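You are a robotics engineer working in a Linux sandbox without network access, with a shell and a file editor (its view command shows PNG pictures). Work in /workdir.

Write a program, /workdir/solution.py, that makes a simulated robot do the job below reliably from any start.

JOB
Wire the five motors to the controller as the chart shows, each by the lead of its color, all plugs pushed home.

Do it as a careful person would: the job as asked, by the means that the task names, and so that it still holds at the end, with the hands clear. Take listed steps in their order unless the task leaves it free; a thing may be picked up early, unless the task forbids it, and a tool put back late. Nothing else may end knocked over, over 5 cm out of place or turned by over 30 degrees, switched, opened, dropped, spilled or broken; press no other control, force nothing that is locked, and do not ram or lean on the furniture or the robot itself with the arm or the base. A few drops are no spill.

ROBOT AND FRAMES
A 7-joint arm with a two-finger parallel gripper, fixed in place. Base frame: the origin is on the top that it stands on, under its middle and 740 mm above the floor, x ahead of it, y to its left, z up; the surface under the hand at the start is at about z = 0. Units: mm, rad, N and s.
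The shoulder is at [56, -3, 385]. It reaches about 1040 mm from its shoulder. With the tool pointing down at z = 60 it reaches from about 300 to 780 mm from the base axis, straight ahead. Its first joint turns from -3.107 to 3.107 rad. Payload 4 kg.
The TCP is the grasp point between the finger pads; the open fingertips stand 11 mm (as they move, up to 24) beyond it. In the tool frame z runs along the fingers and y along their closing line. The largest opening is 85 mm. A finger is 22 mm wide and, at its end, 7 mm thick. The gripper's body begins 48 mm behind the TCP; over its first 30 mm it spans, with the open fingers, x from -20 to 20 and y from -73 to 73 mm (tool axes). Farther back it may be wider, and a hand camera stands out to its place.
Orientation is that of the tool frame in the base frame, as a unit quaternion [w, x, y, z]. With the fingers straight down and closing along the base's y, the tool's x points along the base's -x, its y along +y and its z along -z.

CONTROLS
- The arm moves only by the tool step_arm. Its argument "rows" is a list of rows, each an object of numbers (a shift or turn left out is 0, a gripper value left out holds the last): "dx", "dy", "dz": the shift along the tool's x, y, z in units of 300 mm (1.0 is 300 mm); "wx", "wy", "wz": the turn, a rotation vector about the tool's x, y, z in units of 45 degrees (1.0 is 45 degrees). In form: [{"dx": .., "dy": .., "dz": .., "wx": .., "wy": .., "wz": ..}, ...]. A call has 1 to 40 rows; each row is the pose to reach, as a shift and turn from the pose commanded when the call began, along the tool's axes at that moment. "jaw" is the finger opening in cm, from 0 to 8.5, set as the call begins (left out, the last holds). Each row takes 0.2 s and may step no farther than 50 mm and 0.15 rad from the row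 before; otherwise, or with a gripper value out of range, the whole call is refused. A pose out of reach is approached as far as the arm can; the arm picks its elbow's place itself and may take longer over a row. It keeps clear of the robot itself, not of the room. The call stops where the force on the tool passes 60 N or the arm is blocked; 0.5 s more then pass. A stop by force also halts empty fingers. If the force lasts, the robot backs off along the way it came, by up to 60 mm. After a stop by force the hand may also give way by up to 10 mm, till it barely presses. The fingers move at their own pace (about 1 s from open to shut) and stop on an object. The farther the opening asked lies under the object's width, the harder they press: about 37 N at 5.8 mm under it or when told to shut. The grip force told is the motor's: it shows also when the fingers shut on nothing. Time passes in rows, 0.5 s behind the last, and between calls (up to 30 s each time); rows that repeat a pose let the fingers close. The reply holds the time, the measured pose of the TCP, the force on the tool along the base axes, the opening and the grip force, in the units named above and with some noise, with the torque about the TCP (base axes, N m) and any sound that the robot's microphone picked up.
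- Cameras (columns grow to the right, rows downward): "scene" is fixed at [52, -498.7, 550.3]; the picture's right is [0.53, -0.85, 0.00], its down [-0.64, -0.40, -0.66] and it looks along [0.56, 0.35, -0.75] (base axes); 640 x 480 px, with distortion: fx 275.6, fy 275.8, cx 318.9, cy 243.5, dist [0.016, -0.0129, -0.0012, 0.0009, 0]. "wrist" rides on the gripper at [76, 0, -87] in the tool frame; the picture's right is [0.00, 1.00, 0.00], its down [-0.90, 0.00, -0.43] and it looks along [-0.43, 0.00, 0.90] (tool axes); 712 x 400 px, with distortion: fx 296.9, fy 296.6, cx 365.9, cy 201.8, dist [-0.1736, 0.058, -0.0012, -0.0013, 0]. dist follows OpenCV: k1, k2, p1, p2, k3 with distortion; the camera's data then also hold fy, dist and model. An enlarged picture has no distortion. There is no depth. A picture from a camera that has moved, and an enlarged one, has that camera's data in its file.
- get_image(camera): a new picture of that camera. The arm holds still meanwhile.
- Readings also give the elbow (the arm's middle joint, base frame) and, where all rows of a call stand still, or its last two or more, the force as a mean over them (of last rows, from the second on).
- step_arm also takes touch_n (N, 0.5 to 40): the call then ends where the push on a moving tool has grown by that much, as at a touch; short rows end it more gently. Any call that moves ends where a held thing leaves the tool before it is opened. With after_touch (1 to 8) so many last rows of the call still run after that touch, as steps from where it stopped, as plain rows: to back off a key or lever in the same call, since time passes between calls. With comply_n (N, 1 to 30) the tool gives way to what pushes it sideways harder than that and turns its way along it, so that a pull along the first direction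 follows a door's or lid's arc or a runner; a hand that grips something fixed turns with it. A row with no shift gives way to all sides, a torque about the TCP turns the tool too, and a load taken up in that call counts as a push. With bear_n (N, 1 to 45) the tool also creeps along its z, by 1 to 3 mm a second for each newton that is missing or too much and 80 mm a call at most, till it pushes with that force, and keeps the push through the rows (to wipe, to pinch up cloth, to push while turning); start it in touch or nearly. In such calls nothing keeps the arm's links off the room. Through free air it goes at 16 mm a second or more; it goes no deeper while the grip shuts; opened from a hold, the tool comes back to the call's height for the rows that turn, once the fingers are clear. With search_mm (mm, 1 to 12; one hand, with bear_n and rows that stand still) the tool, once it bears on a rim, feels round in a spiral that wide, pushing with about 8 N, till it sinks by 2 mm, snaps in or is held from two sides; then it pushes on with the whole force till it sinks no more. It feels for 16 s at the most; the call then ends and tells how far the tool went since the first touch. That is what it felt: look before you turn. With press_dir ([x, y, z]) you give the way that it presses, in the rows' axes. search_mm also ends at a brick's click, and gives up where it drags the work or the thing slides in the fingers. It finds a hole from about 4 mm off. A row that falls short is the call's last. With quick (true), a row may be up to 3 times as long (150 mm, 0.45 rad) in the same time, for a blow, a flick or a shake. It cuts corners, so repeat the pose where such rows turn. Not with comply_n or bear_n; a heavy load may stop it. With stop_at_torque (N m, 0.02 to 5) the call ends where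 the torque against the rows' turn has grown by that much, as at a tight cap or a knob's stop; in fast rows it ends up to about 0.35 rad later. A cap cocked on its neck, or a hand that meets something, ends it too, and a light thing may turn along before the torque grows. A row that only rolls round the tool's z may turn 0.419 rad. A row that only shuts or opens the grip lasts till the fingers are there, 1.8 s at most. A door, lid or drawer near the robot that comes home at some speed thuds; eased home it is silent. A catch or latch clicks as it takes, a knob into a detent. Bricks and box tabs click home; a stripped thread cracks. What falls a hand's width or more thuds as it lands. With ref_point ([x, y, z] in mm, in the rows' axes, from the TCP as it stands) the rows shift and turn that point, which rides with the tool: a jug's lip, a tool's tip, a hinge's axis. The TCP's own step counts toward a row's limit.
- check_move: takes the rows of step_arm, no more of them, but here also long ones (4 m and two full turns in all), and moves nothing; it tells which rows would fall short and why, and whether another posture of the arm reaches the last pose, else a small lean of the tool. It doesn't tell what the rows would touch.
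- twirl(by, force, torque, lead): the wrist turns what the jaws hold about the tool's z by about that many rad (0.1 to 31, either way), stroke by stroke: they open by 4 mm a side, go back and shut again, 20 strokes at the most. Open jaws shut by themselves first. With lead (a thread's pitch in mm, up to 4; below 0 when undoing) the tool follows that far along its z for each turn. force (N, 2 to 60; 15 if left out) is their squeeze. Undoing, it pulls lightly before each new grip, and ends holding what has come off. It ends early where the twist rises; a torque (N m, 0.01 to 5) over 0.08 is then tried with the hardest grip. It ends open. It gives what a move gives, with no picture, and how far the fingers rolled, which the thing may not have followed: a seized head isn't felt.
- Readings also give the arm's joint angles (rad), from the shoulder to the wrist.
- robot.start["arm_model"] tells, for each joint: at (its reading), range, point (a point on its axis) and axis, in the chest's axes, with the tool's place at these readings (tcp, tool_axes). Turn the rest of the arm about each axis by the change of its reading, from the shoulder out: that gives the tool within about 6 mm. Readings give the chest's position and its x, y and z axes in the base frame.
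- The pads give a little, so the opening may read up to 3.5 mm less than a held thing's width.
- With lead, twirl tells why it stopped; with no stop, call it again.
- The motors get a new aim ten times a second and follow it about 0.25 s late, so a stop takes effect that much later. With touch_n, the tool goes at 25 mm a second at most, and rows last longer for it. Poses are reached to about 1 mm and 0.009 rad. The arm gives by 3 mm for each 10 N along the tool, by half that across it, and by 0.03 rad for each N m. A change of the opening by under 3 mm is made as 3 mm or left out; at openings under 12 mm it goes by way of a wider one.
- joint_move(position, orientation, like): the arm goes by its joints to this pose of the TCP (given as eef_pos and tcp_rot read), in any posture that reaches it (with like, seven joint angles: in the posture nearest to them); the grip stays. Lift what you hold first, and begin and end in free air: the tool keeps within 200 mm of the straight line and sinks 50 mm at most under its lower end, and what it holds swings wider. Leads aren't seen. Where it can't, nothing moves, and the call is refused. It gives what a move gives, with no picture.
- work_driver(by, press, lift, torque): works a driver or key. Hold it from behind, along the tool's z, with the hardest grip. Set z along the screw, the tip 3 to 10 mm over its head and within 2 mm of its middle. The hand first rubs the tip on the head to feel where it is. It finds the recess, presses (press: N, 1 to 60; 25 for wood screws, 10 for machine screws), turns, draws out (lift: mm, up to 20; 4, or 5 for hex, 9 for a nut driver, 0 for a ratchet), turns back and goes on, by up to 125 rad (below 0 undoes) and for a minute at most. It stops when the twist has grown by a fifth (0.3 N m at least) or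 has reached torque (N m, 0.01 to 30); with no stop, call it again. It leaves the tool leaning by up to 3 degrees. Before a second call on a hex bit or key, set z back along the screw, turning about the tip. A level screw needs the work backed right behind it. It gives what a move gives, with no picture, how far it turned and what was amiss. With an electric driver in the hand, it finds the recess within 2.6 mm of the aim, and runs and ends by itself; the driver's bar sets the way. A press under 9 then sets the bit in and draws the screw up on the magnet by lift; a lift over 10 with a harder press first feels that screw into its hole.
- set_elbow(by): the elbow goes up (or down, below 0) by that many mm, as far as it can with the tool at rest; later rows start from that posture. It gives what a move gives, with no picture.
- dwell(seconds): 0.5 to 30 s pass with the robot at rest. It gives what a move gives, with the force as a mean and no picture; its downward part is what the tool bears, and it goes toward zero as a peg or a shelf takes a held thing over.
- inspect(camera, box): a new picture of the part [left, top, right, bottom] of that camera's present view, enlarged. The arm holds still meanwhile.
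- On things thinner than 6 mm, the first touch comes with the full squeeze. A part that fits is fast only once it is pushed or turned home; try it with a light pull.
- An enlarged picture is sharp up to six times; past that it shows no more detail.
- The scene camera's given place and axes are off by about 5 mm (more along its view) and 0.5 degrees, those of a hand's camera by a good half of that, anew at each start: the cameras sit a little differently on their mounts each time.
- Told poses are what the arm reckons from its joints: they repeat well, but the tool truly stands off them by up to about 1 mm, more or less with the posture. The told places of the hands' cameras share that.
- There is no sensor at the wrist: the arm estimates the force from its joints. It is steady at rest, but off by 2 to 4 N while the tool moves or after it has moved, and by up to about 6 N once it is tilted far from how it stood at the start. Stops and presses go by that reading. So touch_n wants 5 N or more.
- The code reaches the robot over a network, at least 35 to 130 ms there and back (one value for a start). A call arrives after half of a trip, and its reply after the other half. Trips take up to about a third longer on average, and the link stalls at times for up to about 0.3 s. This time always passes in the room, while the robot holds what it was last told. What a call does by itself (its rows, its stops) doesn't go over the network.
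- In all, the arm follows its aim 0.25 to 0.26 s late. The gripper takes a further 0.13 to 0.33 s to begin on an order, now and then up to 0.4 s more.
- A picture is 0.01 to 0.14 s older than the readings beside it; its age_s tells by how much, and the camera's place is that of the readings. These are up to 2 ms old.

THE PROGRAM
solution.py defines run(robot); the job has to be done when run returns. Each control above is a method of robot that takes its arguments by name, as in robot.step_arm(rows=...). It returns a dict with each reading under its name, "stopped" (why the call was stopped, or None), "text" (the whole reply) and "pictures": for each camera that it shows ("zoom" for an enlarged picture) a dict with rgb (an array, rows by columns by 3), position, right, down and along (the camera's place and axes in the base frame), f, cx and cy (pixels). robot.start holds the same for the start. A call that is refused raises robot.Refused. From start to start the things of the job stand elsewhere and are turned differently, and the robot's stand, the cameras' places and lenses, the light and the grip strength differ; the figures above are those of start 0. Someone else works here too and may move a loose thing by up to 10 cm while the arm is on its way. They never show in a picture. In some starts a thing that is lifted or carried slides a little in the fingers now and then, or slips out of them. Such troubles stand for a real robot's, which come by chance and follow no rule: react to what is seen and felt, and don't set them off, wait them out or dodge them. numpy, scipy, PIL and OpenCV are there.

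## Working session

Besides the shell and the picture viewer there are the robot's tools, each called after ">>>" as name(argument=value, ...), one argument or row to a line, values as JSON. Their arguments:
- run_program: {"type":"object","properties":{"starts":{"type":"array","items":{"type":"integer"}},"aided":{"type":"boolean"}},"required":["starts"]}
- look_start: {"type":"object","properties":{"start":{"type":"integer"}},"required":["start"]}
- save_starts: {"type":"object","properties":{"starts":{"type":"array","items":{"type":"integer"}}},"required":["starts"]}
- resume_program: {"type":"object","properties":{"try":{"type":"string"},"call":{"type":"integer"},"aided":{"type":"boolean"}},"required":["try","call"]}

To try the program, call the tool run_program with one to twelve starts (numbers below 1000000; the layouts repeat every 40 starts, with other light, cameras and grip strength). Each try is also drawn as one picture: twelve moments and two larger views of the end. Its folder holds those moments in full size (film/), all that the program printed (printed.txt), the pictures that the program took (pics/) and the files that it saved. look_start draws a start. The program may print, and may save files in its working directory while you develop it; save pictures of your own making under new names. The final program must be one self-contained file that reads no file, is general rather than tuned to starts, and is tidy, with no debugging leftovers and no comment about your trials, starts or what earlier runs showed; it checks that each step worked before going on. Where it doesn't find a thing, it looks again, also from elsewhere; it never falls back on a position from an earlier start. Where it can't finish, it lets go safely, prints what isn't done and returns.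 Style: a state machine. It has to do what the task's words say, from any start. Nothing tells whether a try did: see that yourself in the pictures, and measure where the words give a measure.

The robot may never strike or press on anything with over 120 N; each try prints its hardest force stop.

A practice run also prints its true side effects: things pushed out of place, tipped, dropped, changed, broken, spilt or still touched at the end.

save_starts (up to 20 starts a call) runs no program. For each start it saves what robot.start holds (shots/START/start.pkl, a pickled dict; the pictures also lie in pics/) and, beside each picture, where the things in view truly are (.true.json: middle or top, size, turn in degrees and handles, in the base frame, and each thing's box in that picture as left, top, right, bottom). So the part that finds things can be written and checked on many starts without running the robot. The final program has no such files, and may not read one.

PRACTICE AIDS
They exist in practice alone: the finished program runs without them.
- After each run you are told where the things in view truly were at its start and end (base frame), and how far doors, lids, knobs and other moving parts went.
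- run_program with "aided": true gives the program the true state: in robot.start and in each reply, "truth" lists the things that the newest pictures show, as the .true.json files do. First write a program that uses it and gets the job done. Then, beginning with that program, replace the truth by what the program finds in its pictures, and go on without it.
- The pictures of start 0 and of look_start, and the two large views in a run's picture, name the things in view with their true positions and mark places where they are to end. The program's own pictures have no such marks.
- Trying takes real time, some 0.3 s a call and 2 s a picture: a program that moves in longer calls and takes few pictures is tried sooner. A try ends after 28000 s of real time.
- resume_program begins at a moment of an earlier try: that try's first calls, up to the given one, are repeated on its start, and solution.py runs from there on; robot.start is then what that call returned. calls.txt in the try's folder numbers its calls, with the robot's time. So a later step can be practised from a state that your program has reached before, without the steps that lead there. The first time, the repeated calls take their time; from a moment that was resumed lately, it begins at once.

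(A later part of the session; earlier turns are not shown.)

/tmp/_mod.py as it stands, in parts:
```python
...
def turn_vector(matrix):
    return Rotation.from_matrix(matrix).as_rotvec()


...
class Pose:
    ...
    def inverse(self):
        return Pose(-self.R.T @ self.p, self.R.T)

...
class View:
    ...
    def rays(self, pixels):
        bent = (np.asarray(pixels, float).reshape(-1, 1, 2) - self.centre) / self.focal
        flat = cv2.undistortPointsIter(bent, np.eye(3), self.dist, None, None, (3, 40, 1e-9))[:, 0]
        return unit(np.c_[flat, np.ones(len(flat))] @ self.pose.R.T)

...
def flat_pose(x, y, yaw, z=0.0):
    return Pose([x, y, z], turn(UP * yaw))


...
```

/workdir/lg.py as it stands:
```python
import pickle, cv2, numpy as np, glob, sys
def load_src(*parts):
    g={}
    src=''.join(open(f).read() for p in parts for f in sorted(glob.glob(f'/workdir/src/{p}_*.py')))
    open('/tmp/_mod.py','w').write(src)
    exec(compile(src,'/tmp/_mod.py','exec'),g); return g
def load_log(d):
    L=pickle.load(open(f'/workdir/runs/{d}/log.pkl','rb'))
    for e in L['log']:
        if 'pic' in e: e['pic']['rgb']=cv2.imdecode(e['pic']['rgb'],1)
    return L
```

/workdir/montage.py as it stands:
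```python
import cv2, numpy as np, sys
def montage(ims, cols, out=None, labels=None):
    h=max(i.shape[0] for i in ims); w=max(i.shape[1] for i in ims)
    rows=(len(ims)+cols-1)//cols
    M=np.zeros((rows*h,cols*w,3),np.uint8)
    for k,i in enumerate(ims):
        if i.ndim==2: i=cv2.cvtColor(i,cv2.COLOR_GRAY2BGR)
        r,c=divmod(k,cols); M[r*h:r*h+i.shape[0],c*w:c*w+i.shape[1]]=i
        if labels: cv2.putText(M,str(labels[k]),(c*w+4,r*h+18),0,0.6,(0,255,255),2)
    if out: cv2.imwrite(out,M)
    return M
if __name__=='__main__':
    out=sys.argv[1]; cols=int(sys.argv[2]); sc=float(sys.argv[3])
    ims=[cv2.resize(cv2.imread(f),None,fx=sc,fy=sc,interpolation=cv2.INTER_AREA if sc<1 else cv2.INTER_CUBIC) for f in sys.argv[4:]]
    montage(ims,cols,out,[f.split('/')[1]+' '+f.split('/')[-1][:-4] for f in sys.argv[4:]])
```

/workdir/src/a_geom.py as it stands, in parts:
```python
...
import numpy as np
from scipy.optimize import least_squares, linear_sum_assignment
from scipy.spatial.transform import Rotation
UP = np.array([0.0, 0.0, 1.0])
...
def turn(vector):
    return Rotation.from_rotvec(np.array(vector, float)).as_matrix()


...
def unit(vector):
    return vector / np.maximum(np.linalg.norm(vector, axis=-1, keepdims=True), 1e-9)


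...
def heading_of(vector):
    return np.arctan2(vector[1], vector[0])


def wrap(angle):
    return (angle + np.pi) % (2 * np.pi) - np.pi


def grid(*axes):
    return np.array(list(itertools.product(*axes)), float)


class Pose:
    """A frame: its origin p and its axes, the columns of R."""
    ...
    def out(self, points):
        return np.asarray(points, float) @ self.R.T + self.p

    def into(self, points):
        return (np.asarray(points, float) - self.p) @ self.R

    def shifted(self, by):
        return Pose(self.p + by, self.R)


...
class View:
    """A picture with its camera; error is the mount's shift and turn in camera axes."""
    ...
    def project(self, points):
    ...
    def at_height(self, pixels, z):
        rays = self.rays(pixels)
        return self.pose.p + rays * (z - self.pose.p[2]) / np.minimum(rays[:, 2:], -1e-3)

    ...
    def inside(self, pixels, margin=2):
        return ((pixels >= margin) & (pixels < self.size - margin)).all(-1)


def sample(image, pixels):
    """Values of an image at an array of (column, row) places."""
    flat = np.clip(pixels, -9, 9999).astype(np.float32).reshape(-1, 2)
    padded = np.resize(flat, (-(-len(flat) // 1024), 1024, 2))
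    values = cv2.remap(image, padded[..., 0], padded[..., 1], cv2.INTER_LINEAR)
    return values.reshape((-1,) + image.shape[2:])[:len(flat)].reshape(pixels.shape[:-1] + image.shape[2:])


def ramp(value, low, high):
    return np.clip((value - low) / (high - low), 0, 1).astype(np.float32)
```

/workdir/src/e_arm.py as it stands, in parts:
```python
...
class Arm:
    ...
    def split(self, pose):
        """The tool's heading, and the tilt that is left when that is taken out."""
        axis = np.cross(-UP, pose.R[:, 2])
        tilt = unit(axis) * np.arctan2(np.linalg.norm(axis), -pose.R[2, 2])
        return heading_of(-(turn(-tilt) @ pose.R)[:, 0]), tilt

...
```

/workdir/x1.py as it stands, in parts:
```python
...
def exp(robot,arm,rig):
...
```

View /workdir/v/a.png

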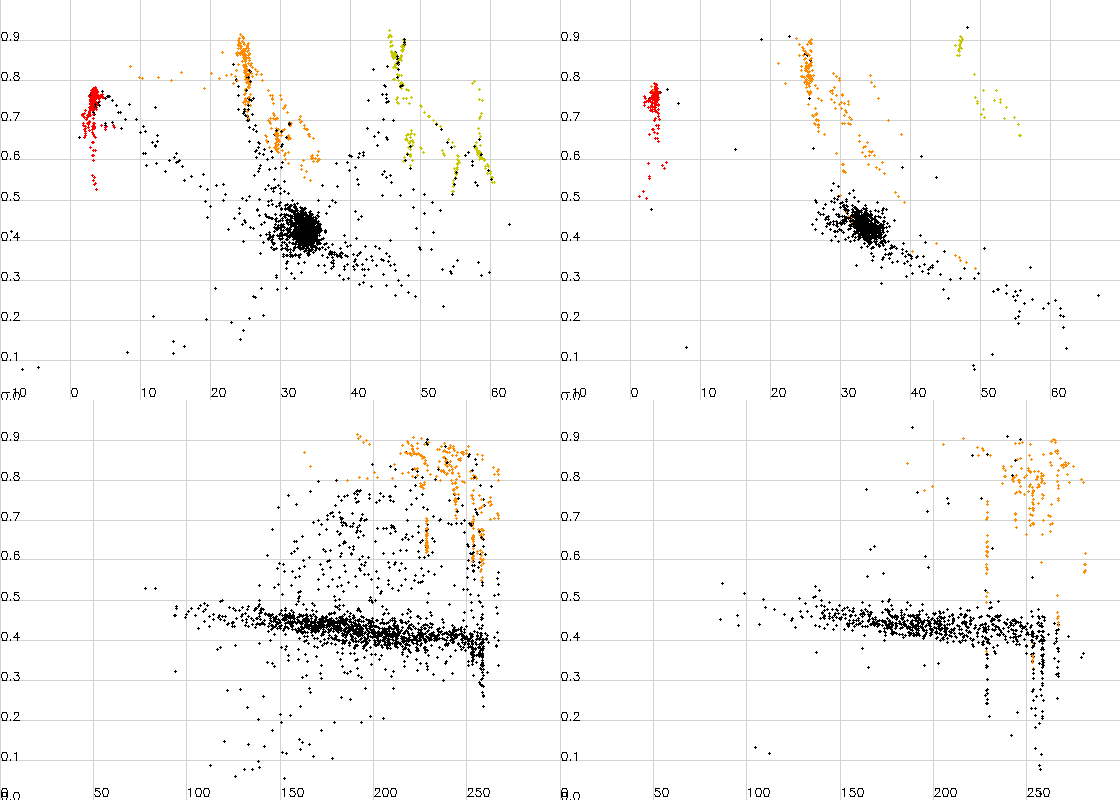

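```bash
cd /workdir && cat > src/b_colour.py <<'E'


# ---------------------------------------------------------------- colours

WOOD = np.array([203.0, 168.0, 122.0])
# hue range in degrees, the saturation from which a pixel counts, and the strong and weak colour channel
LEAD_COLOURS = {"red": (-12, 14, 0.46, 0, 1), "orange": (16, 41, 0.58, 0, 2), "yellow": (41, 68, 0.64, 1, 2),
                "green": (100, 165, 0.33, 1, 0), "blue": (208, 240, 0.38, 2, 0)}


def colour_maps(view, gains):
    """Fill in how much each pixel looks like each lead, the controller, wood and white plastic."""
    smooth = cv2.GaussianBlur(view.rgb.astype(np.float32), (0, 0), 0.7)
    balanced = smooth * gains.astype(np.float32) + 2
    hue, sat, value = cv2.split(cv2.cvtColor(balanced, cv2.COLOR_RGB2HSV))
    hue = np.where(hue > 300, hue - 360, hue)
    lit = ramp(value, 22, 45)
    strength = sat + 0.01 * np.clip(hue - 33, 0, 22) * (hue < 80)
    for name, (low, high, least, _, _) in LEAD_COLOURS.items():
        view.maps[name] = (ramp(hue, low - 2, low + 2) * ramp(hue, high + 2, high - 2)
                           * ramp(strength, least - 0.05, least + 0.05) * lit)
    view.maps["lead"] = np.minimum(sum(view.maps[name] for name in LEAD_COLOURS), 1)
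    view.maps["log"] = np.log(balanced + 12)
    r, g, b = cv2.split(np.log(balanced + 4))
    view.maps["teal"] = ramp((g + b) / 2 - r, 0.05, 0.2) * (np.abs(b - g - 0.06) < 0.22) * (value > 24)
    view.maps["wood"] = ramp(sat, 0.2, 0.3) * (np.abs(hue - 34) < 20) * ramp(value, 75, 115)
    view.maps["pale"] = ramp(sat, 0.38, 0.28) * ramp(value, 90, 165)
    view.maps["white"] = ramp(sat, 0.35, 0.22) * ramp(value, 60, 110)
    return view


def white_balance(view, points):
    """Channel gains that give the bare bench at these points its usual tint."""
    pixels = view.project(points)
    colours = sample(view.rgb, pixels[view.inside(pixels)]).astype(float)
    colours = colours[(colours.max(1) < 250) & (colours.min(1) > 50)]
    if len(colours) < 20:
        return np.ones(3)
    gains = np.median(WOOD / colours * (colours[:, 1:2] / WOOD[1]), axis=0)
    return np.clip(gains, 0.8, 1.25)
E
cat > src/d_plug.py <<'E'


# ---------------------------------------------------------------- plugs
# Plug frame: origin in the middle of the body, x toward the nose, y across its width.

BODY_HALF = np.array([12.0, 9.0, 6.0])
NOSE_TIP = 20.2
# each part is a convex core and the radius by which it is rounded
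PLUG_PARTS = {
    "body": (grid([-10.5, 10.5], [-7.5, 7.5], [-4.5, 4.5]), 1.5),
    "boot": (np.array([[x, r * np.cos(a), r * np.sin(a)] for x, r in ((-12, 3.7), (-21, 2.6))
                       for a in np.arange(16) * np.pi / 8]), 0.0),
    "nose": (np.r_[grid([12, 18.7], [-6.25, 6.25], [-2.6, 2.6]), grid([NOSE_TIP], [-5.05, 5.05], [-1.4, 1.4])], 0.0)}
# how far a plug's pose may differ from the guess: mm along and rad about its own axes
LYING = np.array([5.0, 5.0, 0.5, 0.05, 0.05, 0.3])
HELD = np.array([4.0, 0.4, 4.0, 0.15, 0.3, 0.02])


def hull_of(pixels):
    return cv2.convexHull(pixels.astype(np.float32), returnPoints=False)[:, 0]


def plug_outline(view, pose):
    """Points of the plug's visible outline in its own frame, their outward ways, and which are on the nose."""
    eye = pose.into(view.pose.p)
    scale = view.scale(pose.p)
    flat = {name: view.project(pose.out(core)) for name, (core, _) in PLUG_PARTS.items()}
    hulls = {name: hull_of(pixels) for name, pixels in flat.items()}
    outline = []
    for name, (core, radius) in PLUG_PARTS.items():
        hiders = [other for other in PLUG_PARTS if other != name and (name, other, eye[0] < 12) != ("body", "nose", True)]
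        for a, b in zip(core[hulls[name]], core[np.roll(hulls[name], -1)]):
            count = int(np.linalg.norm(b - a) / 1.2)
            way = unit(np.cross(b - a, a - eye))
            way *= np.sign(way @ (a - core.mean(0)))
            for part in (np.arange(count) + 0.5) / max(count, 1):
                point = a + part * (b - a) + radius * way
                pixel = tuple(view.project(pose.out(point)))
                if all(cv2.pointPolygonTest(flat[other][hulls[other]].astype(np.float32), pixel, True)
                       < -(PLUG_PARTS[other][1] + 0.6) * scale for other in hiders):
                    outline.append(np.r_[point, way, name == "nose"])
    outline = np.array(outline)
    return outline[:, :3], outline[:, 3:6], outline[:, 6] > 0


def fit_plug(view, colour, guess, spread):
    """Fit a plug's pose to the edges near a guess; returns it with the share of the outline that was found."""
    strong, weak = LEAD_COLOURS[colour][3:]
    scale = view.scale(guess.p)
    change = np.zeros(6)

    def moved(change):
        return guess @ Pose(change[:3], turn(change[3:]))

    def misses(change):
        return ((view.project(moved(change).out(points)) - edges) * normals).sum(1) / scale

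    for reach in (2.5, 1.6, 1.0, 0.7):
        pose = moved(change)
        points, ways, on_nose = plug_outline(view, pose)
        pixels = view.project(pose.out(points))
        normals = unit(view.project(pose.out(points + 0.1 * ways)) - pixels)
        reach = max(reach * scale, 2.0)
        steps = np.arange(-reach - 3, reach + 3, 0.5)
        strips = sample(view.maps["log"], pixels[:, None] + steps[:, None] * normals[:, None])
        drops = gaussian_filter1d(-strips, 1.5, axis=1, order=1) * 2
        slopes = np.where(on_nose[:, None], np.linalg.norm(drops, axis=2) / 2, drops[..., strong] - drops[..., weak])
        slopes = np.maximum(slopes, 0) * np.exp(-0.5 * (steps / reach) ** 2)
        peaks = slopes.max(1)
        near = np.abs(steps - steps[slopes.argmax(1)][:, None]) < 2.6
        caps = np.maximum(slopes - 0.5 * peaks[:, None], 0) * near + 1e-12
        edges = pixels + normals * (caps @ steps / caps.sum(1))[:, None]
        weights = ramp(peaks, 0.015, 0.05) * view.inside(edges, 4)
        noise = 0.08 + 0.25 / scale
        for _ in range(4):
            miss = misses(change)
            trust = weights / noise / np.sqrt(3 + 3 * (miss / (0.25 * reach / scale + noise)) ** 2)
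            slope = np.column_stack([(misses(change + step) - miss) / 1e-4 for step in np.eye(6) * 1e-4])
            change -= np.linalg.lstsq(np.r_[slope * trust[:, None], np.diag(1 / spread)],
                                      np.r_[miss * trust, change / spread], rcond=None)[0]
    return moved(change), float(np.mean((weights * (np.abs(misses(change)) < 3 * noise))[~on_nose]))


def plug_shadows(eye, pose, frame, half):
    """Masks of a plug's coloured parts and its nose, cast from the eye on a frame's plane at 1 mm a pixel."""
    eye = frame.into(eye)
    masks = {}
    for name, (core, radius) in PLUG_PARTS.items():
        points = frame.into(pose.out(core + 0.85 * radius * np.sign(core)))
        cast = (eye + (points - eye) * eye[2] / (eye[2] - points[:, 2:]))[:, :2] + half
        masks[name] = np.zeros((2 * half + 1,) * 2, np.uint8)
        cv2.fillConvexPoly(masks[name], np.round((cast[hull_of(cast)]) * 16).astype(np.int32), 1, shift=4)
    coloured = cv2.erode(masks["body"], np.ones((2, 2))) | masks["boot"]
    return coloured, masks["nose"] & ~coloured


def plane_map(view, image, frame, half):
    """An image of the view resampled on a frame's plane at 1 mm a pixel."""
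    xs, ys = np.meshgrid(*[np.arange(-half, half + 1)] * 2)
    return sample(image, view.project(frame.out(np.stack([xs, ys, 0 * xs], -1))))


def match_plug(view, colour, frame, postures, reach):
    """The best of some poses, each shifted up to reach mm in a frame's plane, as (score, pose)."""
    half = 30
    own, lead, white = (plane_map(view, view.maps[name], frame, half + reach) for name in (colour, "lead", "white"))
    best = (-np.inf, None)
    for posture in postures:
        coloured, nose = plug_shadows(view.pose.p, frame @ posture, frame, half)
        ring = cv2.dilate(coloured, np.ones((7, 7))) & ~coloured
        inner, ring, nose = (mask.astype(np.float32) / max(mask.sum(), 12) for mask in (coloured, ring, nose))
        scores = sum(cv2.matchTemplate(image, weights, cv2.TM_CCORR) for image, weights in (
            (own, 0.6 * inner - 0.7 * ring - 0.1 * nose), (lead, 0.4 * inner), (white, 0.15 * nose)))
        row, column = np.unravel_index(scores.argmax(), scores.shape)
        if scores[row, column] > best[0]:
            best = (float(scores[row, column]), frame @ posture.shifted([column - reach, row - reach, 0]))
    return best


def lying_postures(headings):
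    """A plug flat on the bench or on its edge, seen from a frame at the height of a flat one."""
    return [Pose(UP * rise, turn(UP * heading) @ turn([roll, 0, 0]))
            for heading in headings for rise, roll in ((0, 0), (3, np.pi / 2))]


def lying_plug(view, colour, spot, headings, reach):
    """A plug lying within reach mm of a spot, as (score, pose)."""
    frame = flat_pose(spot[0], spot[1], 0, BODY_HALF[2])
    score, pose = match_plug(view, colour, frame, lying_postures(headings), reach)
    if score < 0.55:
        return 0.0, pose
    upright = abs(pose.R[2, 1]) > 0.7
    pose, found = fit_plug(view, colour, pose, LYING[[0, 2, 1, 3, 5, 4]] if upright else LYING)
    return score * found, pose


def plug_spots(view, colour):
    """Places on the bench where the colour covers a patch too wide for a cord."""
    small = view.maps[colour]
    rows, columns = np.nonzero(cv2.erode(small, np.ones((4, 4))) > 0.5)
    if not len(rows):
        return []
    pixels = np.c_[columns, rows][::len(rows) // 1500 + 1]
    spots = view.at_height(pixels, BODY_HALF[2])
    disc = np.array([[x, y, 0] for x, y in grid(*[range(-9, 10, 3)] * 2) if np.hypot(x, y) < 10])
    cover = sample(small, view.project(spots[:, None] + disc)).mean(1) * (view.scale(spots) > 0.45)
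    found = []
    while cover.max() > 0.5:
        peak = spots[cover.argmax()]
        near = np.linalg.norm(spots - peak, axis=1)
        found.append(spots[(near < 12) & (cover > 0.8 * cover.max())].mean(0))
        cover[np.linalg.norm(spots - found[-1], axis=1) < 17] = 0
    return found
E
sed -i 's/^from scipy.optimize/from scipy.ndimage import gaussian_filter1d\nfrom scipy.optimize/' src/a_geom.py
cat > t_plug.py <<'E'
from lg import *
import time
globals().update(load_src('a','b','c','d'))
from montage import montage
def draw(v,pose,im,col=(255,255,255)):
    pts,_,_=plug_outline(v,pose)
    for p in v.project(pose.out(pts)): cv2.circle(im,tuple(np.round(p*8).astype(int)),8,col,-1,shift=3)
E_=[];bad=[];t0=time.time();n=0;miss=0;ims=[]
for s in [1,3,7,9,12,15,22,24]:
    L=load_log(f'008_start{s}'); rig=Pose(*L['rig'])
    for e in L['log']:
        if e['cam']!='wrist' or e['tag']!='survey': continue
        v=colour_maps(View(e['pic'],e['err']),e['gains']); n+=1
        T=[(t['name'].split()[0],np.array(t['centre']),np.radians(t['yaw']+90)) for t in e['truth'] if t['name'].endswith('plug')]
        got=set()
        for c in LEAD_COLOURS:
            for sp in plug_spots(v,c):
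                sc,pose=lying_plug(v,c,sp,np.arange(24)*np.pi/12,7)
                d=[(np.linalg.norm(p-pose.p),i) for i,(cc,p,y) in enumerate(T) if cc==c]
                d,i=min(d) if d else (99,0)
                if d<8 and sc>0.3:
                    got.add(i); dy=np.degrees(wrap(heading_of(pose.R[:,0])-T[i][2])); E_.append(np.r_[pose.into(T[i][1]),dy,sc,abs(pose.R[2,2])])
                    if abs(dy)>10 or abs(pose.R[2,2])<.7: print('wrong',s,c,dy,sc,pose.R[2,2],v.project(pose.p).round())
                elif sc>0: print('false',s,c,round(sc,2),round(d),rig.into(pose.p).round(),v.project(pose.p).round())
        for i,(c,p,y) in enumerate(T):
            px=v.project(p)
            if i not in got and v.inside(px,25): print('miss',s,c,rig.into(p).round(),px.round())
print((time.time()-t0)/n,len(E_)); print(np.percentile(E_,[0,5,50,95,100],axis=0).round(2))
E
python t_plug.py
```

```text
Traceback (most recent call last):
  File "/workdir/t_plug.py", line 18, in <module>
    sc,pose=lying_plug(v,c,sp,np.arange(24)*np.pi/12,7)
            ~~~~~~~~~~^^^^^^^^^^^^^^^^^^^^^^^^^^^^^^^^^
  File "/tmp/_mod.py", line 434, in lying_plug
    score, pose = match_plug(view, colour, frame, lying_postures(headings), reach)
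                  ~~~~~~~~~~^^^^^^^^^^^^^^^^^^^^^^^^^^^^^^^^^^^^^^^^^^^^^^^^^^^^^^
  File "/tmp/_mod.py", line 417, in match_plug
    scores = sum(cv2.matchTemplate(image, weights, cv2.TM_CCORR) for image, weights in (
  File "/tmp/_mod.py", line 417, in <genexpr>
    scores = sum(cv2.matchTemplate(image, weights, cv2.TM_CCORR) for image, weights in (
                 ~~~~~~~~~~~~~~~~~^^^^^^^^^^^^^^^^^^^^^^^^^^^^^^
cv2.error: OpenCV(4.12.0) /io/opencv/modules/imgproc/src/templmatch.cpp:1168: error: (-215:Assertion failed) (depth == CV_8U || depth == CV_32F) && type == _templ.type() && _img.dims() <= 2 in function 'matchTemplate'
```

```bash
cd /workdir && sed -i 's/inner, ring, nose = (mask.astype(np.float32) \/ max(mask.sum(), 12) for mask in (coloured, ring, nose))/inner, ring, nose = (np.float32(mask \/ max(mask.sum(), 12)) for mask in (coloured, ring, nose))/' src/d_plug.py && python t_plug.py
```

```text
false 1 orange 0.77 321 [-196.  252.    6.] [406. 369.]
false 1 orange 0.75 319 [ 82. 289.   6.] [239. 377.]
false 1 orange 0.73 320 [ 84. 289.   6.] [237. 377.]
wrong 1 orange 23.51237051196826 0.3893792674926715 0.9997579559657888 [239. 218.]
false 1 yellow 0.23 514 [-212.  345.    6.] [410. 400.]
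wrong 1 red 3.0584577801160897 0.9962849617004395 -0.10694268476593577 [244. 182.]
false 1 orange 0.89 315 [ 49. 290.   6.] [354. 378.]
wrong 1 orange 168.5940116538857 0.40853600406639856 -0.1438446942247144 [434. 203.]
wrong 1 yellow -0.03400752717384962 0.924536943435669 -0.009923925955515491 [595.  82.]
wrong 1 yellow -0.6612888924474237 0.9211145043373108 0.10830129197139161 [540.  83.]
wrong 1 green 1.276434742223724 0.9934760928153992 0.038545936816173285 [498. 157.]
wrong 1 green -0.3298211694643395 1.0001366138458252 0.14705078898138885 [456. 124.]
false 1 orange 0.9 309 [ 14. 287.   6.] [469. 375.]
false 1 orange 0.28 323 [333.  11.   9.] [243. 240.]
false 1 orange 0.54 161 [-140. -165.    6.] [686.  89.]
wrong 3 red -163.75499615738363 0.45982933372322066 -0.08383540574835334 [116. 188.]
false 3 orange 0.8 438 [-198.  258.    6.] [410. 364.]
wrong 3 yellow 1.394393096483685 0.9868301153182983 0.06812322175812456 [540. 123.]
wrong 3 yellow 0.6443815300647863 0.9952437877655029 0.2133202353014302 [491. 103.]
false 3 orange 0.46 363 [ 46. 288.   6.] [358. 375.]
wrong 3 green 0.8920519299702849 0.787993481466529 -0.01296098116773221 [524. 200.]
wrong 3 green -177.83940313827966 0.5082684452439565 0.038525574403447685 [524. 200.]
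false 3 orange 0.84 376 [ 13. 296.   6.] [468. 376.]
wrong 3 green 12.28937492773189 0.8862271308898926 0.9705787176090664 [636. 202.]
wrong 3 blue 0.04152106060690101 0.9582697749137878 -0.09677829324065482 [222. 158.]
wrong 3 blue -0.7892039188502686 0.9710349440574646 -0.20283510266031424 [259. 122.]
false 7 red 0.29 3 [ 213. -134.    6.] [ 47. 120.]
false 7 orange 0.76 279 [-90. 248.   6.] [340. 361.]
wrong 7 blue -173.53500194082451 0.5367875884030582 -0.1047961235925214 [102. 201.]
false 7 orange 0.78 291 [-124.  249.    6.] [459. 359.]
false 7 orange 0.85 363 [150. 306.   6.] [295. 381.]
false 7 orange 0.61 365 [151. 307.   6.] [294. 381.]
wrong 7 orange -164.09764933943762 0.4854604991571705 0.12724931418127222 [399. 211.]
wrong 7 orange 164.91091474710524 0.44973133542941923 -0.13665248788340148 [449. 190.]
false 7 yellow 0.65 401 [-152.  338.    9.] [466. 389.]
false 7 yellow 0.44 404 [-159.  343.    6.] [469. 389.]
false 7 yellow 0.56 408 [-150.  344.    6.] [464. 389.]
wrong 7 green -3.0749641608012594 0.9768140912055969 0.06431380238942477 [513. 111.]
wrong 7 orange 144.55187888893 0.42236621109106665 0.998587015696302 [579. 190.]
wrong 7 green -3.48554187234441 0.834405023626104 -0.03368169724758489 [595. 130.]
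wrong 9 red -11.445515554281117 0.9373213052749634 0.9753563066275827 [111. 183.]
wrong 9 red -158.90794168303196 0.5084789526665645 -0.09306752682721207 [157. 199.]
false 9 orange 0.79 379 [ 85. 282.   6.] [236. 370.]
wrong 9 yellow 163.28024951370406 0.467680155123702 0.011049523474268604 [454. 203.]
wrong 9 green 2.727183211696182 0.9497900605201721 -0.11349708357749315 [338. 186.]
wrong 9 red 164.11087769403525 0.4738447062337485 -0.22740368127579627 [289. 200.]
false 9 orange 0.84 380 [ 52. 283.   6.] [350. 374.]
wrong 9 green 1.8747926717971948 0.7443183966260278 0.020098339810841668 [535. 160.]
false 9 orange 0.76 384 [ 17. 282.   6.] [465. 371.]
wrong 9 green 13.362753622074186 0.8296462878313129 0.9706482357253923 [609. 187.]
wrong 9 blue 3.4663298502564883 0.9411837458610535 0.01889735819931437 [182. 137.]
wrong 9 blue 3.6518967867177246 0.9547621607780457 -0.0934723755888305 [235. 133.]
false 12 orange 0.69 292 [ 82. 266.   6.] [238. 365.]
false 12 orange 0.62 381 [359. 250.   6.] [ 83. 349.]
false 12 orange 0.57 384 [362. 252.   6.] [ 82. 350.]
false 12 orange 0.33 11 [131. -68.   9.] [137. 178.]
false 12 orange 0.31 12 [ 82. -35.   9.] [182. 205.]
wrong 12 yellow 165.18610904029663 0.5264998422096951 -0.017486012452090083 [489. 214.]
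wrong 12 yellow 168.84002946469917 0.509933505786222 0.02637400693042811 [538. 197.]
false 12 orange 0.72 295 [ 46. 266.   6.] [356. 371.]
wrong 12 orange 163.5274519193428 0.4904046292243436 -0.1268196139083377 [313. 210.]
wrong 12 orange 160.64735957310404 0.4365310896334904 -0.23870979209336327 [265. 182.]
wrong 12 yellow 12.758285678005592 0.8247829675674438 0.9805630744239991 [653. 197.]
wrong 12 yellow 11.265603436474699 0.8418208360671997 0.9823918123481479 [607. 213.]
wrong 12 yellow 176.07288397256127 0.45346711532127415 0.18859730750314146 [653. 196.]
false 12 yellow 0.49 8 [-270.  -26.    9.] [608. 210.]
wrong 12 green 0.08041566203442366 0.9382588863372803 0.053835925593569464 [517. 111.]
wrong 12 green -0.006754099895333559 0.9389522075653076 0.16272129073763225 [462.  98.]
wrong 12 blue 3.4007631729778316 0.9493311643600464 0.0057428177978878555 [114.  81.]
false 12 orange 0.84 343 [292. 251.   6.] [300. 365.]
false 12 orange 0.77 300 [ 12. 265.   6.] [471. 369.]
false 12 orange 0.64 300 [ 12. 265.   6.] [471. 369.]
false 12 orange 0.29 9 [133. -67.   9.] [419. 179.]
false 12 yellow 0.26 461 [-12. 360.   6.] [473. 399.]
false 12 yellow 0.29 695 [318. 347.   6.] [292. 397.]
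wrong 12 green 1.7345891622024847 0.8578918510387261 -0.11341834381240021 [606. 108.]
wrong 12 blue 1.2219133400549653 0.9799436330795288 -0.13019954995374514 [205.  63.]
wrong 12 blue 0.7541137788638564 0.9691941738128662 -0.21479049794682126 [266.  71.]
wrong 15 orange -1.4211443878048111 0.8743469715118408 -0.012802763058198373 [199. 216.]
false 15 orange 0.79 345 [-174.  226.    6.] [394. 357.]
wrong 15 yellow -0.9438094588788424 0.9936606287956238 0.17969797073831906 [517.  90.]
false 15 orange 0.84 280 [ 70. 261.   6.] [340. 368.]
wrong 15 green -4.074036506887856 0.9370000958442688 -0.007107760506098834 [515. 160.]
wrong 15 green -2.625612969957774 0.9593915939331055 0.10450544376780552 [462. 158.]
wrong 15 blue 5.371455188979907 0.9277931451797485 0.045224338620291404 [179. 195.]
false 15 orange 0.82 280 [ 38. 259.   6.] [458. 367.]
wrong 15 orange 162.60530909363487 0.5243036168645432 -0.1942091314665249 [467. 217.]
wrong 15 orange 167.4361112070026 0.46097194928496776 -0.10593675053764223 [512. 188.]
false 15 yellow 0.37 554 [ 10. 352.   6.] [464. 396.]
wrong 15 blue 6.094787073181154 0.959359884262085 -0.12580229674287802 [263. 211.]
wrong 22 red -160.39656905695924 0.4457436592013764 -0.09013304402617318 [170. 210.]
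wrong 22 yellow -1.4895605984713867 0.9695848226547241 0.042503955012927905 [504. 176.]
wrong 22 red -165.80859699974016 0.47626139065473794 0.04108897144781528 [248. 195.]
false 22 orange 0.84 406 [221. 272.   6.] [249. 368.]
wrong 22 yellow 2.613059463301375 0.9486802220344543 -0.11883033839950796 [590. 160.]
wrong 22 green -2.708776570863846 0.952230975960358 -0.049534375930856134 [485. 199.]
wrong 22 green -2.3379772222072113 0.9979120492935181 0.07116043626193994 [444. 171.]
false 22 orange 0.88 394 [187. 270.   6.] [367. 372.]
wrong 22 blue 3.774439862640361 0.955234706401825 -0.060604155925435936 [191. 133.]
wrong 22 blue 3.5170548953256744 0.9843395948410034 -0.15279910986455955 [245. 129.]
false 24 orange 0.76 380 [-53. 309.   6.] [319. 386.]
false 24 orange 0.82 352 [182. 222.   6.] [266. 352.]
false 24 orange 0.78 385 [-87. 309.   6.] [433. 384.]
false 24 orange 0.6 309 [-324.  -97.    5.] [676. 154.]
false 24 yellow 0.84 613 [212. 309.   9.] [258. 384.]
false 24 yellow 0.72 617 [214. 314.   6.] [258. 384.]
false 24 yellow 0.59 616 [213. 313.   6.] [258. 384.]
wrong 24 yellow 156.10015494735492 0.4874786020169708 0.06935728497677005 [625. 169.]
wrong 24 yellow 140.33637884154612 0.3494758897868451 0.9999999973404072 [679. 150.]
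wrong 24 green -4.27066096295054 0.9162087440490723 0.010641322778741165 [520. 124.]
miss 24 orange [  44. -124.    6.] [350. 119.]
wrong 24 orange 1.3694180409459065 0.9402153491973877 -0.05910774387517494 [550. 176.]
false 24 orange 0.82 334 [147. 223.   6.] [390. 354.]
wrong 24 orange 3.620114813158672 0.8298292321596605 0.13507918646126277 [510. 124.]
false 24 orange 0.43 329 [137. 222.   6.] [396. 354.]
false 24 yellow 0.88 566 [146. 314.   6.] [387. 387.]
false 24 yellow 0.62 566 [146. 314.   6.] [387. 387.]
wrong 24 green 12.595378357596504 0.8667016808827128 0.9622857726975658 [611. 160.]
wrong 24 blue 5.751268353421379 0.9433131814002991 -0.05971935281808487 [229. 196.]
1.9765390356381733 247
[[-6.4800e+00 -3.2300e+00 -3.8500e+00 -1.7784e+02  3.5000e-01  1.0000e-02]
 [-4.9500e+00 -2.8700e+00 -2.1600e+00 -5.8000e+00  4.8000e-01  4.0000e-02]
 [-2.0000e-01 -1.2000e-01  3.1000e-01  2.8000e-01  9.2000e-01  9.9000e-01]
 [ 1.3300e+00  1.4100e+00  1.9000e+00  1.4329e+02  9.9000e-01  1.0000e+00]
 [ 3.0900e+00  3.4400e+00  3.4900e+00  1.7607e+02  1.0200e+00  1.0000e+00]]
```

```bash
cd /workdir && python - <<'E'
import re
s=open('src/d_plug.py').read()
i=s.index('def lying_postures')
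s=s[:i]+'''def lying_plug(view, colour, spot, headings, reach, on_edge=False):
    """A plug lying within reach mm of a spot, flat or on its edge, as (score, pose)."""
    frame = flat_pose(spot[0], spot[1], 0, BODY_HALF[1 if on_edge else 2])
    postures = [Pose(np.zeros(3), turn(UP * heading) @ turn([on_edge * np.pi / 2, 0, 0])) for heading in headings]
    score, pose = match_plug(view, colour, frame, postures, reach)
    if score < 0.55:
        return 0.0, pose
    pose, found = fit_plug(view, colour, pose, LYING[[0, 2, 1, 3, 5, 4]] if on_edge else LYING)
    return score * found, pose


def plug_spots(view, colour):
    """Places on the bench, seen from well above, where the colour covers a patch too wide for a cord."""
    rows, columns = np.nonzero(cv2.erode(view.maps[colour], np.ones((4, 4))) > 0.5)
    if not len(rows):
        return []
    pixels = np.c_[columns, rows][::len(rows) // 2500 + 1]
    spots = view.at_height(pixels, BODY_HALF[2])
    disc = np.array([[x, y, 0] for x, y in grid(*[range(-9, 10, 3)] * 2) if np.hypot(x, y) < 10])
    cover = sample(view.maps[colour], view.project(spots[:, None] + disc)).mean(1) * (-view.rays(pixels)[:, 2] > 0.65)
    found = []
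    while cover.max() > 0.5:
        near = np.linalg.norm(spots - spots[cover.argmax()], axis=1)
        found.append(spots[(near < 14) & (cover > 0.8 * cover.max())].mean(0))
        cover[(near < 8) | (np.linalg.norm(spots - found[-1], axis=1) < 17)] = 0
    return found
'''
open('src/d_plug.py','w').write(s)
s=open('t_plug.py').read()
s=s.replace("for sp in plug_spots(v,c):","for sp in plug_spots(v,c):\n                if rig.into(sp)[1]>-3: continue")
s=s.replace("if i not in got and v.inside(px,25)","if i not in got and v.inside(px,25) and -unit(p-v.pose.p)[2]>.68")
s=s.replace("print('wrong',s,c,dy,sc,pose.R[2,2],v.project(pose.p).round())","print('wrong',s,c,round(dy),round(sc,2),v.project(pose.p).round())")
open('t_plug.py','w').write("import numpy; numpy.set_printoptions(suppress=True)\n"+s)
E
python t_plug.py
```

```text
wrong 1 orange 134 0.36 [566. 204.]
false 1 orange 0.54 161 [-140. -165.    6.] [686.  89.]
wrong 3 red 162 0.34 [ 63. 143.]
wrong 7 orange 147 0.42 [534. 210.]
false 9 yellow 0.33 12 [-228.  -40.    6.] [452. 198.]
wrong 9 green 13 0.83 [609. 187.]
false 12 orange 0.34 9 [ 82. -32.   6.] [184. 206.]
false 12 yellow 0.32 12 [-268.  -30.    6.] [487. 209.]
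false 12 yellow 0.33 10 [-324.  -50.    6.] [536. 194.]
false 12 orange 0.27 12 [ 80. -34.   6.] [319. 206.]
false 12 orange 0.26 10 [134. -69.   6.] [267. 176.]
wrong 12 yellow 11 0.84 [607. 213.]
wrong 15 orange 162 0.39 [468. 216.]
false 15 orange 0.23 11 [ 30. -66.   6.] [512. 183.]
wrong 24 yellow 146 0.42 [625. 169.]
miss 24 orange [  44. -124.    6.] [350. 119.]
wrong 24 green 13 0.87 [611. 160.]
0.8022436996301016 208
[[ -4.98  -1.99  -0.28  -8.28   0.34   0.95]
 [ -1.59  -1.03   0.01  -2.81   0.8    0.97]
 [ -0.19   0.19   0.34   0.44   0.92   1.  ]
 [  1.26   1.4    0.79   3.97   0.99   1.  ]
 [  2.65   2.15   1.32 161.67   1.02   1.  ]]
```

```bash
cd /workdir && cat >> lg.py <<'E'
np.set_printoptions(suppress=True,linewidth=170)
def draw(G,v,pose,im,col=(255,255,255),k=1):
    pts,_,_=G['plug_outline'](v,pose)
    for p in v.project(pose.out(pts)): cv2.circle(im,tuple(np.round(((p+.5)*k-.5)*8).astype(int)),10,col,-1,cv2.LINE_AA,shift=3)
E
cat > t_plug2.py <<'E'
from lg import *
G=load_src('a','b','c','d'); globals().update(G)
from montage import montage
E_=[];ims=[];lab=[]
for s in [1,3,7,9,12,15,22,24]:
    L=load_log(f'008_start{s}'); rig=Pose(*L['rig'])
    for e in L['log']:
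        if s==24 and e['tag']=='survey' and len(ims)<99 and e is L['log'][6]: cv2.imwrite('v/b.png',cv2.resize(e['pic']['rgb'][...,::-1],None,fx=1.5,fy=1.5))
        if not e['tag'].startswith('plug'): continue
        c=e['tag'].split()[1]
        v=colour_maps(View(e['pic'],e['err']),e['gains'])
        T=[(np.array(t['centre']),np.radians(t['yaw']+90),t['tilt']) for t in e['truth'] if t['name']==c+' plug']
        p,y,tilt=min(T,key=lambda t:np.linalg.norm(v.project(t[0])-v.size/2))
        sc,pose=lying_plug(v,c,p+[3,-2,0],y+.1+np.arange(-2,3)*.2,10)
        sc2,pose2=lying_plug(v,c,p+[3,-2,0],y+.1+np.arange(-2,3)*.2,10,True)
        r=np.r_[pose.into(p),np.degrees(turn_vector(flat_pose(0,0,y).R.T@pose.R)),sc,sc2]; E_.append(r)
        if sc<.85 or abs(r[3:6]).max()>3.5 or sc2>sc-.2:
            print(s,c,r.round(2),p[2],tilt); im=np.ascontiguousarray(v.rgb[...,::-1]); draw(G,v,pose,im,(255,0,0)); ims.append(im[30:330,200:510]); lab.append(s)
print(len(E_)); print(np.percentile(E_,[0,5,50,95,100],axis=0).round(2)); montage(ims[:12],6,'v/a.png',lab)
E
python t_plug2.py
```

```text
3 orange [-0.76 -0.66  0.31 -1.25  0.01  0.18  0.84  0.36] 6.0 89
9 orange [-1.48 -0.63  0.69 -1.02 -0.93 -0.02  0.79  0.38] 6.0 90
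22 orange [-0.34 -0.09 -0.02  3.17 -0.61  0.07  0.78  0.34] 6.0 90
24 orange [-0.93 -1.11  0.81 -1.27 -1.31 -0.49  0.83  0.35] 6.0 90
51
[[-1.96 -1.42 -0.02 -3.49 -2.43 -0.75  0.78  0.26]
 [-1.83 -1.27  0.17 -1.75 -1.62 -0.59  0.83  0.32]
 [-0.93 -0.21  0.8  -0.39 -0.91 -0.02  0.97  0.4 ]
 [-0.12  0.9   1.24  2.08  1.61  0.69  0.99  0.48]
 [ 0.85  1.05  1.38  3.17  1.73  0.73  1.    0.49]]
```

View /workdir/v/a.png

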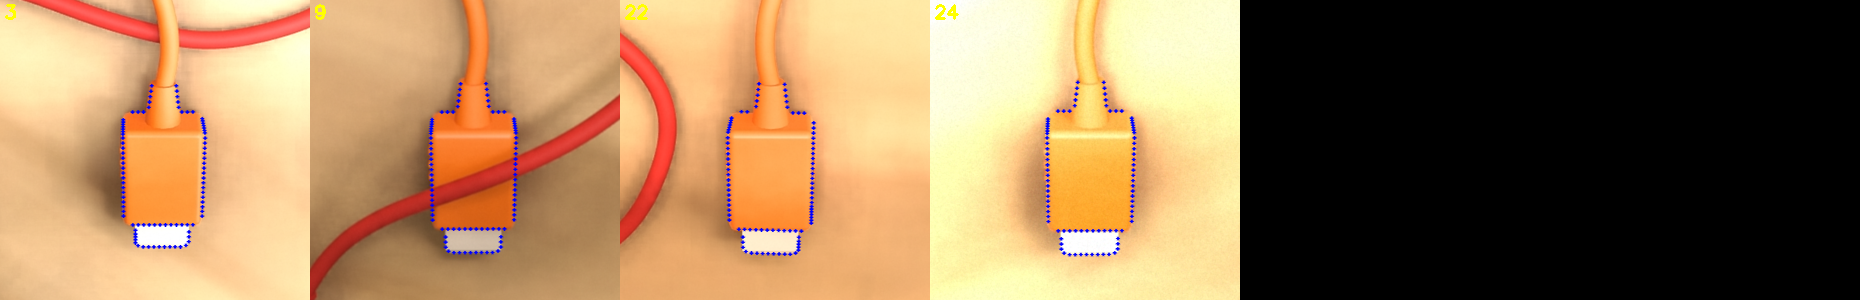

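View /workdir/v/b.png

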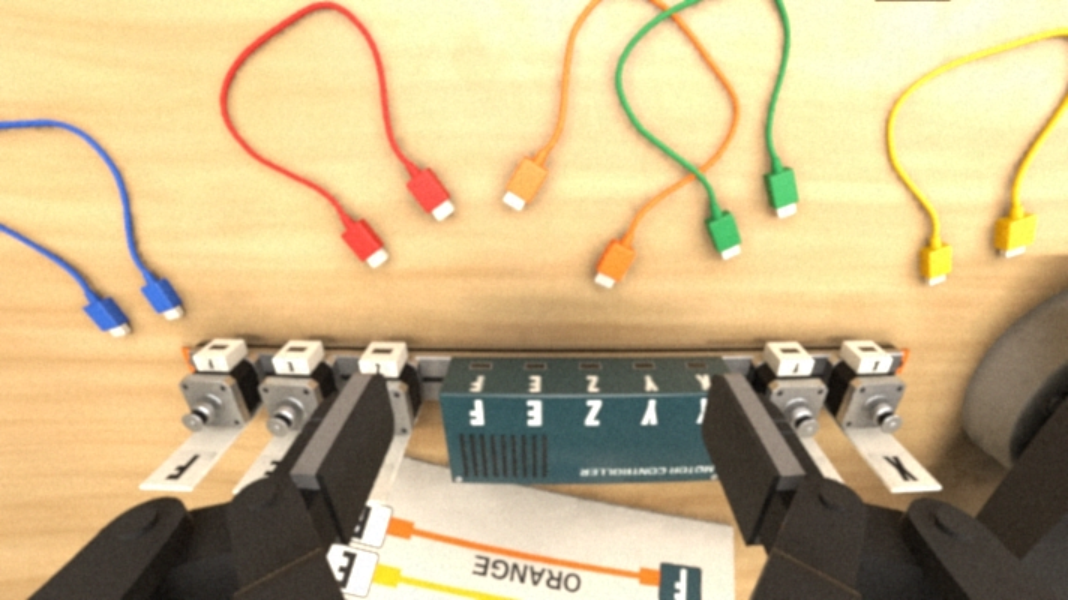

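```bash
cd /workdir && python - <<'E'
s=open('src/b_colour.py').read()
s=s.replace("strength = sat + 0.01 * np.clip(hue - 33, 0, 22) * (hue < 80)","strength = sat + 0.01 * np.clip(hue - 33, 0, 22) * (hue < 80) + 0.06 * ramp(value, 130, 250)")
s=s.replace('"yellow": (41, 68, 0.64','"yellow": (41, 68, 0.68')
open('src/b_colour.py','w').write(s)
s=open('src/d_plug.py').read()
s=s.replace("    change = np.zeros(6)\n","    # the pose's change, and by how much blur makes the outline look swollen\n    change, spread = np.zeros(7), np.r_[spread, 0.05 + 0.3 / scale]\n")
s=s.replace("turn(change[3:]))","turn(change[3:6]))")
s=s.replace("* normals).sum(1) / scale\n","* normals).sum(1) / scale + change[6] * ~on_nose\n")
s=s.replace("np.eye(6) * 1e-4","np.eye(7) * 1e-4")
open('src/d_plug.py','w').write(s)
E
cat > t_held.py <<'E'
from lg import *
G=load_src('a','b','c','d'); globals().update(G)
from montage import montage
ims=[];lab=[]
FLAT=Pose([-2,0,19.5],np.diag([-1,1,-1.]))
for s in [1,7,9,12,15,22,24]:
    L=load_log(f'008_start{s}'); rig=Pose(*L['rig']); c=open(f'runs/008_start{s}/printed.txt').read().split('test ')[1].split()[0]
    print(s,c,rig.p[2].round(2))
    P=[e for e in L['log'] if e['tag'] in('held','front','in','out')]
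    for k,e in enumerate(P):
        if k in(2,3,4,5): continue
        v=colour_maps(View(e['pic'],e['err']),e['gains']); tool=Pose(*e['tool']); g=tool@FLAT
        sc,pose=match_plug(v,c,g,[Pose([0,0,0],turn([0,a,0])) for a in(-.3,0,.3)],10)
        pose,f=fit_plug(v,c,pose,HELD); d=g.inverse()@pose
        print('  ',e['tag'].ljust(5),d.p.round(2),np.degrees(turn_vector(d.R)).round(1),round(sc,2),round(f,2),e['jaw'],'rig',rig.into(pose.p).round(1))
        if k in(1,8) and len(ims)<8: im=np.ascontiguousarray(v.rgb[...,::-1]); draw(G,v,pose,im); ims.append(im[:,180:540]); lab.append(s)
montage(ims,4,'v/a.png',lab)
E
python t_held.py; python t_plug2.py | tail -5; python t_plug.py | grep -v wrong; python t_held.py >/dev/null
```

```text
1 red 0.05
   held  [ 5.67 -0.61 -7.83] [ 9.5  9.5 -2. ] 0.87 0.66 19.6 rig [156.6 -54.4   0.9]
   held  [ 1.75 -0.63 -6.51] [ 5.7 10.4 -1.7] 0.9 0.69 19.2 rig [158.4 -56.9  42.2]
   held  [ 3.52 -1.03 -5.87] [-0.2  8.5  0. ] 1.0 0.75 18.1 rig [156.3 -56.8  -0.1]
   front [ 2.89 -0.62 -3.11] [ 0.  -1.9  0.3] 1.0 0.81 18.1 rig [ 76.6 -42.7  30.3]
   front [ 2.88 -0.62 -3.17] [ 0.1 -1.1  0.2] 0.98 0.81 18.1 rig [ 76.3 -22.2  31.5]
   in    [ 0.63 -0.82 -2.73] [  0.5 -10.3   0.1] 0.8 0.85 18.1 rig [ 76.2 -10.2  31. ]
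   out   [ 3.4  -1.2  -3.82] [-0.1 -3.6  0. ] 0.9 0.68 18.1 rig [ 76.9 -26.1  31.5]
7 green -0.04
   held  [ 2.54  1.03 -6.93] [ 6.6 11.7 -2. ] 0.97 0.72 19.1 rig [-120.9 -133.3    2.3]
   held  [ 3.16  0.48 -6.25] [-1.5 13.1 -1.4] 1.0 0.74 19.1 rig [-120.9 -132.8   43.4]
   held  [ 2.56  0.87 -4.21] [ -0.1 -10.4  -0.4] 1.03 0.92 17.9 rig [-125.4 -132.1    2.1]
   front [ 8.98  0.53 -6.  ] [-0.  29.3 -0.4] 1.03 0.88 17.9 rig [-76.6 -35.9  27.8]
   front [ 9.09  0.68 -5.99] [-0.1 29.3 -0.2] 1.02 0.88 17.9 rig [-76.5 -15.6  27.7]
   in    [ 0.22  0.76 -3.18] [-1.5 -8.1 -0.4] 0.8 0.92 17.9 rig [-76.6  -9.8  30.9]
   out   [ 6.31  0.52 -6.11] [-0.4 27.5 -0.3] 1.03 0.89 17.9 rig [-76.7 -15.8  27.9]
9 red -0.06
   held  [ 2.71  0.91 -6.43] [ 2.6 12.3 -1.5] 0.92 0.6 19.2 rig [168.  -57.3   2.4]
   held  [ 3.1   0.36 -5.9 ] [-3.8 13.7 -1. ] 0.94 0.65 19.2 rig [168.5 -56.9  42.3]
   held  [ 3.07  1.17 -3.84] [-0.1 -3.3  0.1] 0.98 0.87 18.0 rig [167.5 -56.    2.5]
   front [ 2.99  0.86 -3.26] [ 0.1 -1.9 -0. ] 0.96 0.81 18.0 rig [ 74.8 -41.7  30.7]
   front [ 9.67  0.91 -5.71] [ 0.1 29.2 -0.1] 0.95 0.88 18.0 rig [ 75.  -15.5  28.3]
   in    [ 0.98  0.92 -3.12] [-0.3 -8.4  0.1] 0.71 0.91 18.0 rig [ 75.5 -10.   31.2]
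   out   [ 3.09  0.5  -3.66] [-0.6 -4.   0.2] 0.89 0.69 18.0 rig [ 74.9 -24.7  31. ]
12 green -0.03
   held  [ 1.84  0.78 -5.62] [ 8.6 -3.5  0.2] 0.98 0.73 19.2 rig [-122.9 -136.4    2.7]
   held  [ 2.49  0.53 -6.98] [ 8.1 -3.7 -0.2] 0.98 0.76 19.2 rig [-122.7 -135.7   41. ]
   held  [ 2.87  0.49 -4.15] [-0.2 -3.9  0. ] 1.07 0.88 18.0 rig [-122.3 -135.     1.8]
   front [ 5.6   0.55 -4.69] [ 0.1 13.7 -0. ] 1.04 0.88 18.0 rig [-76.6 -39.8  29.1]
   front [ 2.85  0.54 -3.06] [-0.1 -4.   0.1] 0.99 0.81 18.0 rig [-76.9 -21.9  30.3]
   in    [ 0.17  0.63 -3.02] [-0.9 -9.2  0.3] 0.85 0.95 18.0 rig [-75.9  -9.5  30.6]
   out   [ 7.1   0.94 -5.76] [-0.3 27.1  0. ] 1.02 0.91 18.0 rig [-77.8 -18.2  27.8]
15 green -0.06
   held  [ 2.63 -0.06 -5.21] [10.  -2.6  0.3] 0.99 0.78 19.2 rig [-126.8  -88.4    3.2]
   held  [ 3.51 -0.27 -6.35] [ 9.3 -2.7 -0. ] 1.0 0.77 19.2 rig [-126.2  -87.6   42.6]
   held  [ 3.56 -0.16 -3.66] [ -0.4 -11.9  -0. ] 1.06 0.96 18.0 rig [-126.7  -87.9    1.9]
   front [ 4.02 -0.17 -5.13] [0.1 9.  0.4] 1.04 0.75 18.0 rig [-76.8 -40.4  27.9]
   front [ 4.37 -0.24 -3.62] [-0.6 -3.6 -0. ] 1.02 0.89 18.0 rig [-75.5 -20.8  29.7]
   in    [ 1.33 -0.35 -2.9 ] [-0.9 -9.9  0.3] 0.83 0.93 18.0 rig [-75.7  -8.6  30.2]
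   out   [ 7.61 -0.27 -5.14] [-0.5 27.1  0.3] 1.05 0.88 18.0 rig [-75.3 -20.1  28.6]
22 green -0.06
   held  [ 2.42 -0.39 -7.34] [ 5.9 11.3 -1.6] 0.97 0.58 19.1 rig [-51.4 -70.2   2. ]
   held  [ 3.72 -0.43 -7.63] [ 8.2 -6.2 -0.3] 0.98 0.75 19.1 rig [-51.  -68.5  41.3]
   held  [ 3.3  -0.69 -4.85] [ 0.6 -9.1  0.6] 1.09 0.91 17.9 rig [-52.  -68.2   2. ]
   front [ 7.79 -0.4  -5.97] [-0.5 22.1  0.1] 1.05 0.87 17.9 rig [-38.1 -38.   28.3]
   front [ 9.45 -0.48 -6.29] [-0.2 29.3  0.1] 1.04 0.88 17.9 rig [-38.1 -16.1  28.3]
   in    [-0.55 -0.12 -3.55] [-1.1 -7.3  0.4] 0.82 0.92 17.9 rig [-37.3  -9.9  31. ]
   out   [ 5.95 -0.16 -6.38] [-0.8 27.9  0.1] 1.01 0.94 17.9 rig [-38.  -19.4  28.1]
24 red 0.16
   held  [ 3.1   1.33 -5.07] [ 8.7 -6.8  0.3] 0.9 0.73 19.2 rig [156.4 -81.6   3.5]
   held  [ 3.1   1.09 -5.38] [ 8.8 -7.1  0.3] 0.93 0.79 19.2 rig [156.1 -81.6  43. ]
   held  [ 3.15  1.28 -3.48] [  0.3 -11.1   0.2] 1.03 0.86 17.9 rig [150.9 -82.9   2.7]
   front [ 3.41  1.35 -3.15] [ 0.3 -2.   0. ] 1.02 0.81 17.9 rig [ 74.5 -42.5  30.8]
   front [ 3.55  0.9  -3.14] [ 0.3 -1.4  0.1] 0.99 0.81 17.9 rig [ 75.  -21.2  31.5]
   in    [ 0.1   0.88 -2.92] [-1.2 -9.9  0.1] 0.8 0.89 17.9 rig [ 75.6 -10.2  31.3]
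   out   [ 1.34  1.24 -4.15] [-0.2 -3.8 -0. ] 0.87 0.65 17.9 rig [ 74.2 -28.3  30.3]
[[-1.68 -1.46  0.13 -3.46 -1.88 -0.8   0.77  0.27]
 [-1.46 -1.2   0.15 -2.1  -1.29 -0.65  0.86  0.37]
 [-0.7  -0.2   0.23 -0.41 -0.63  0.    0.97  0.42]
 [ 0.1   0.89  0.74  2.04  1.61  0.68  0.99  0.47]
 [ 0.84  1.06  1.18  2.42  1.84  0.73  1.    0.48]]
false 1 orange 0.54 161 [-140. -164.    6.] [686.  90.]
false 9 yellow 0.34 13 [-227.  -41.    6.] [451. 197.]
false 12 yellow 0.33 9 [-325.  -50.    6.] [537. 194.]
false 12 yellow 0.31 12 [-268.  -30.    6.] [487. 209.]
false 12 orange 0.27 12 [ 80. -34.   6.] [319. 206.]
false 24 orange 0.3 11 [-19. -79.   6.] [257. 164.]
false 24 yellow 0.3 10 [-262.  -82.    6.] [492. 163.]
false 24 yellow 0.3 7 [-268.  -80.    6.] [625. 167.]
0.8698353072007498 211
[[  -7.06   -2.43   -0.2  -127.36    0.3     0.99]
 [  -1.66   -1.09   -0.02   -1.39    0.78    1.  ]
 [  -0.19    0.1     0.1     0.41    0.93    1.  ]
 [   1.23    1.47    0.26    2.38    0.99    1.  ]
 [   2.61    2.13    1.16  161.      1.02    1.  ]]
```

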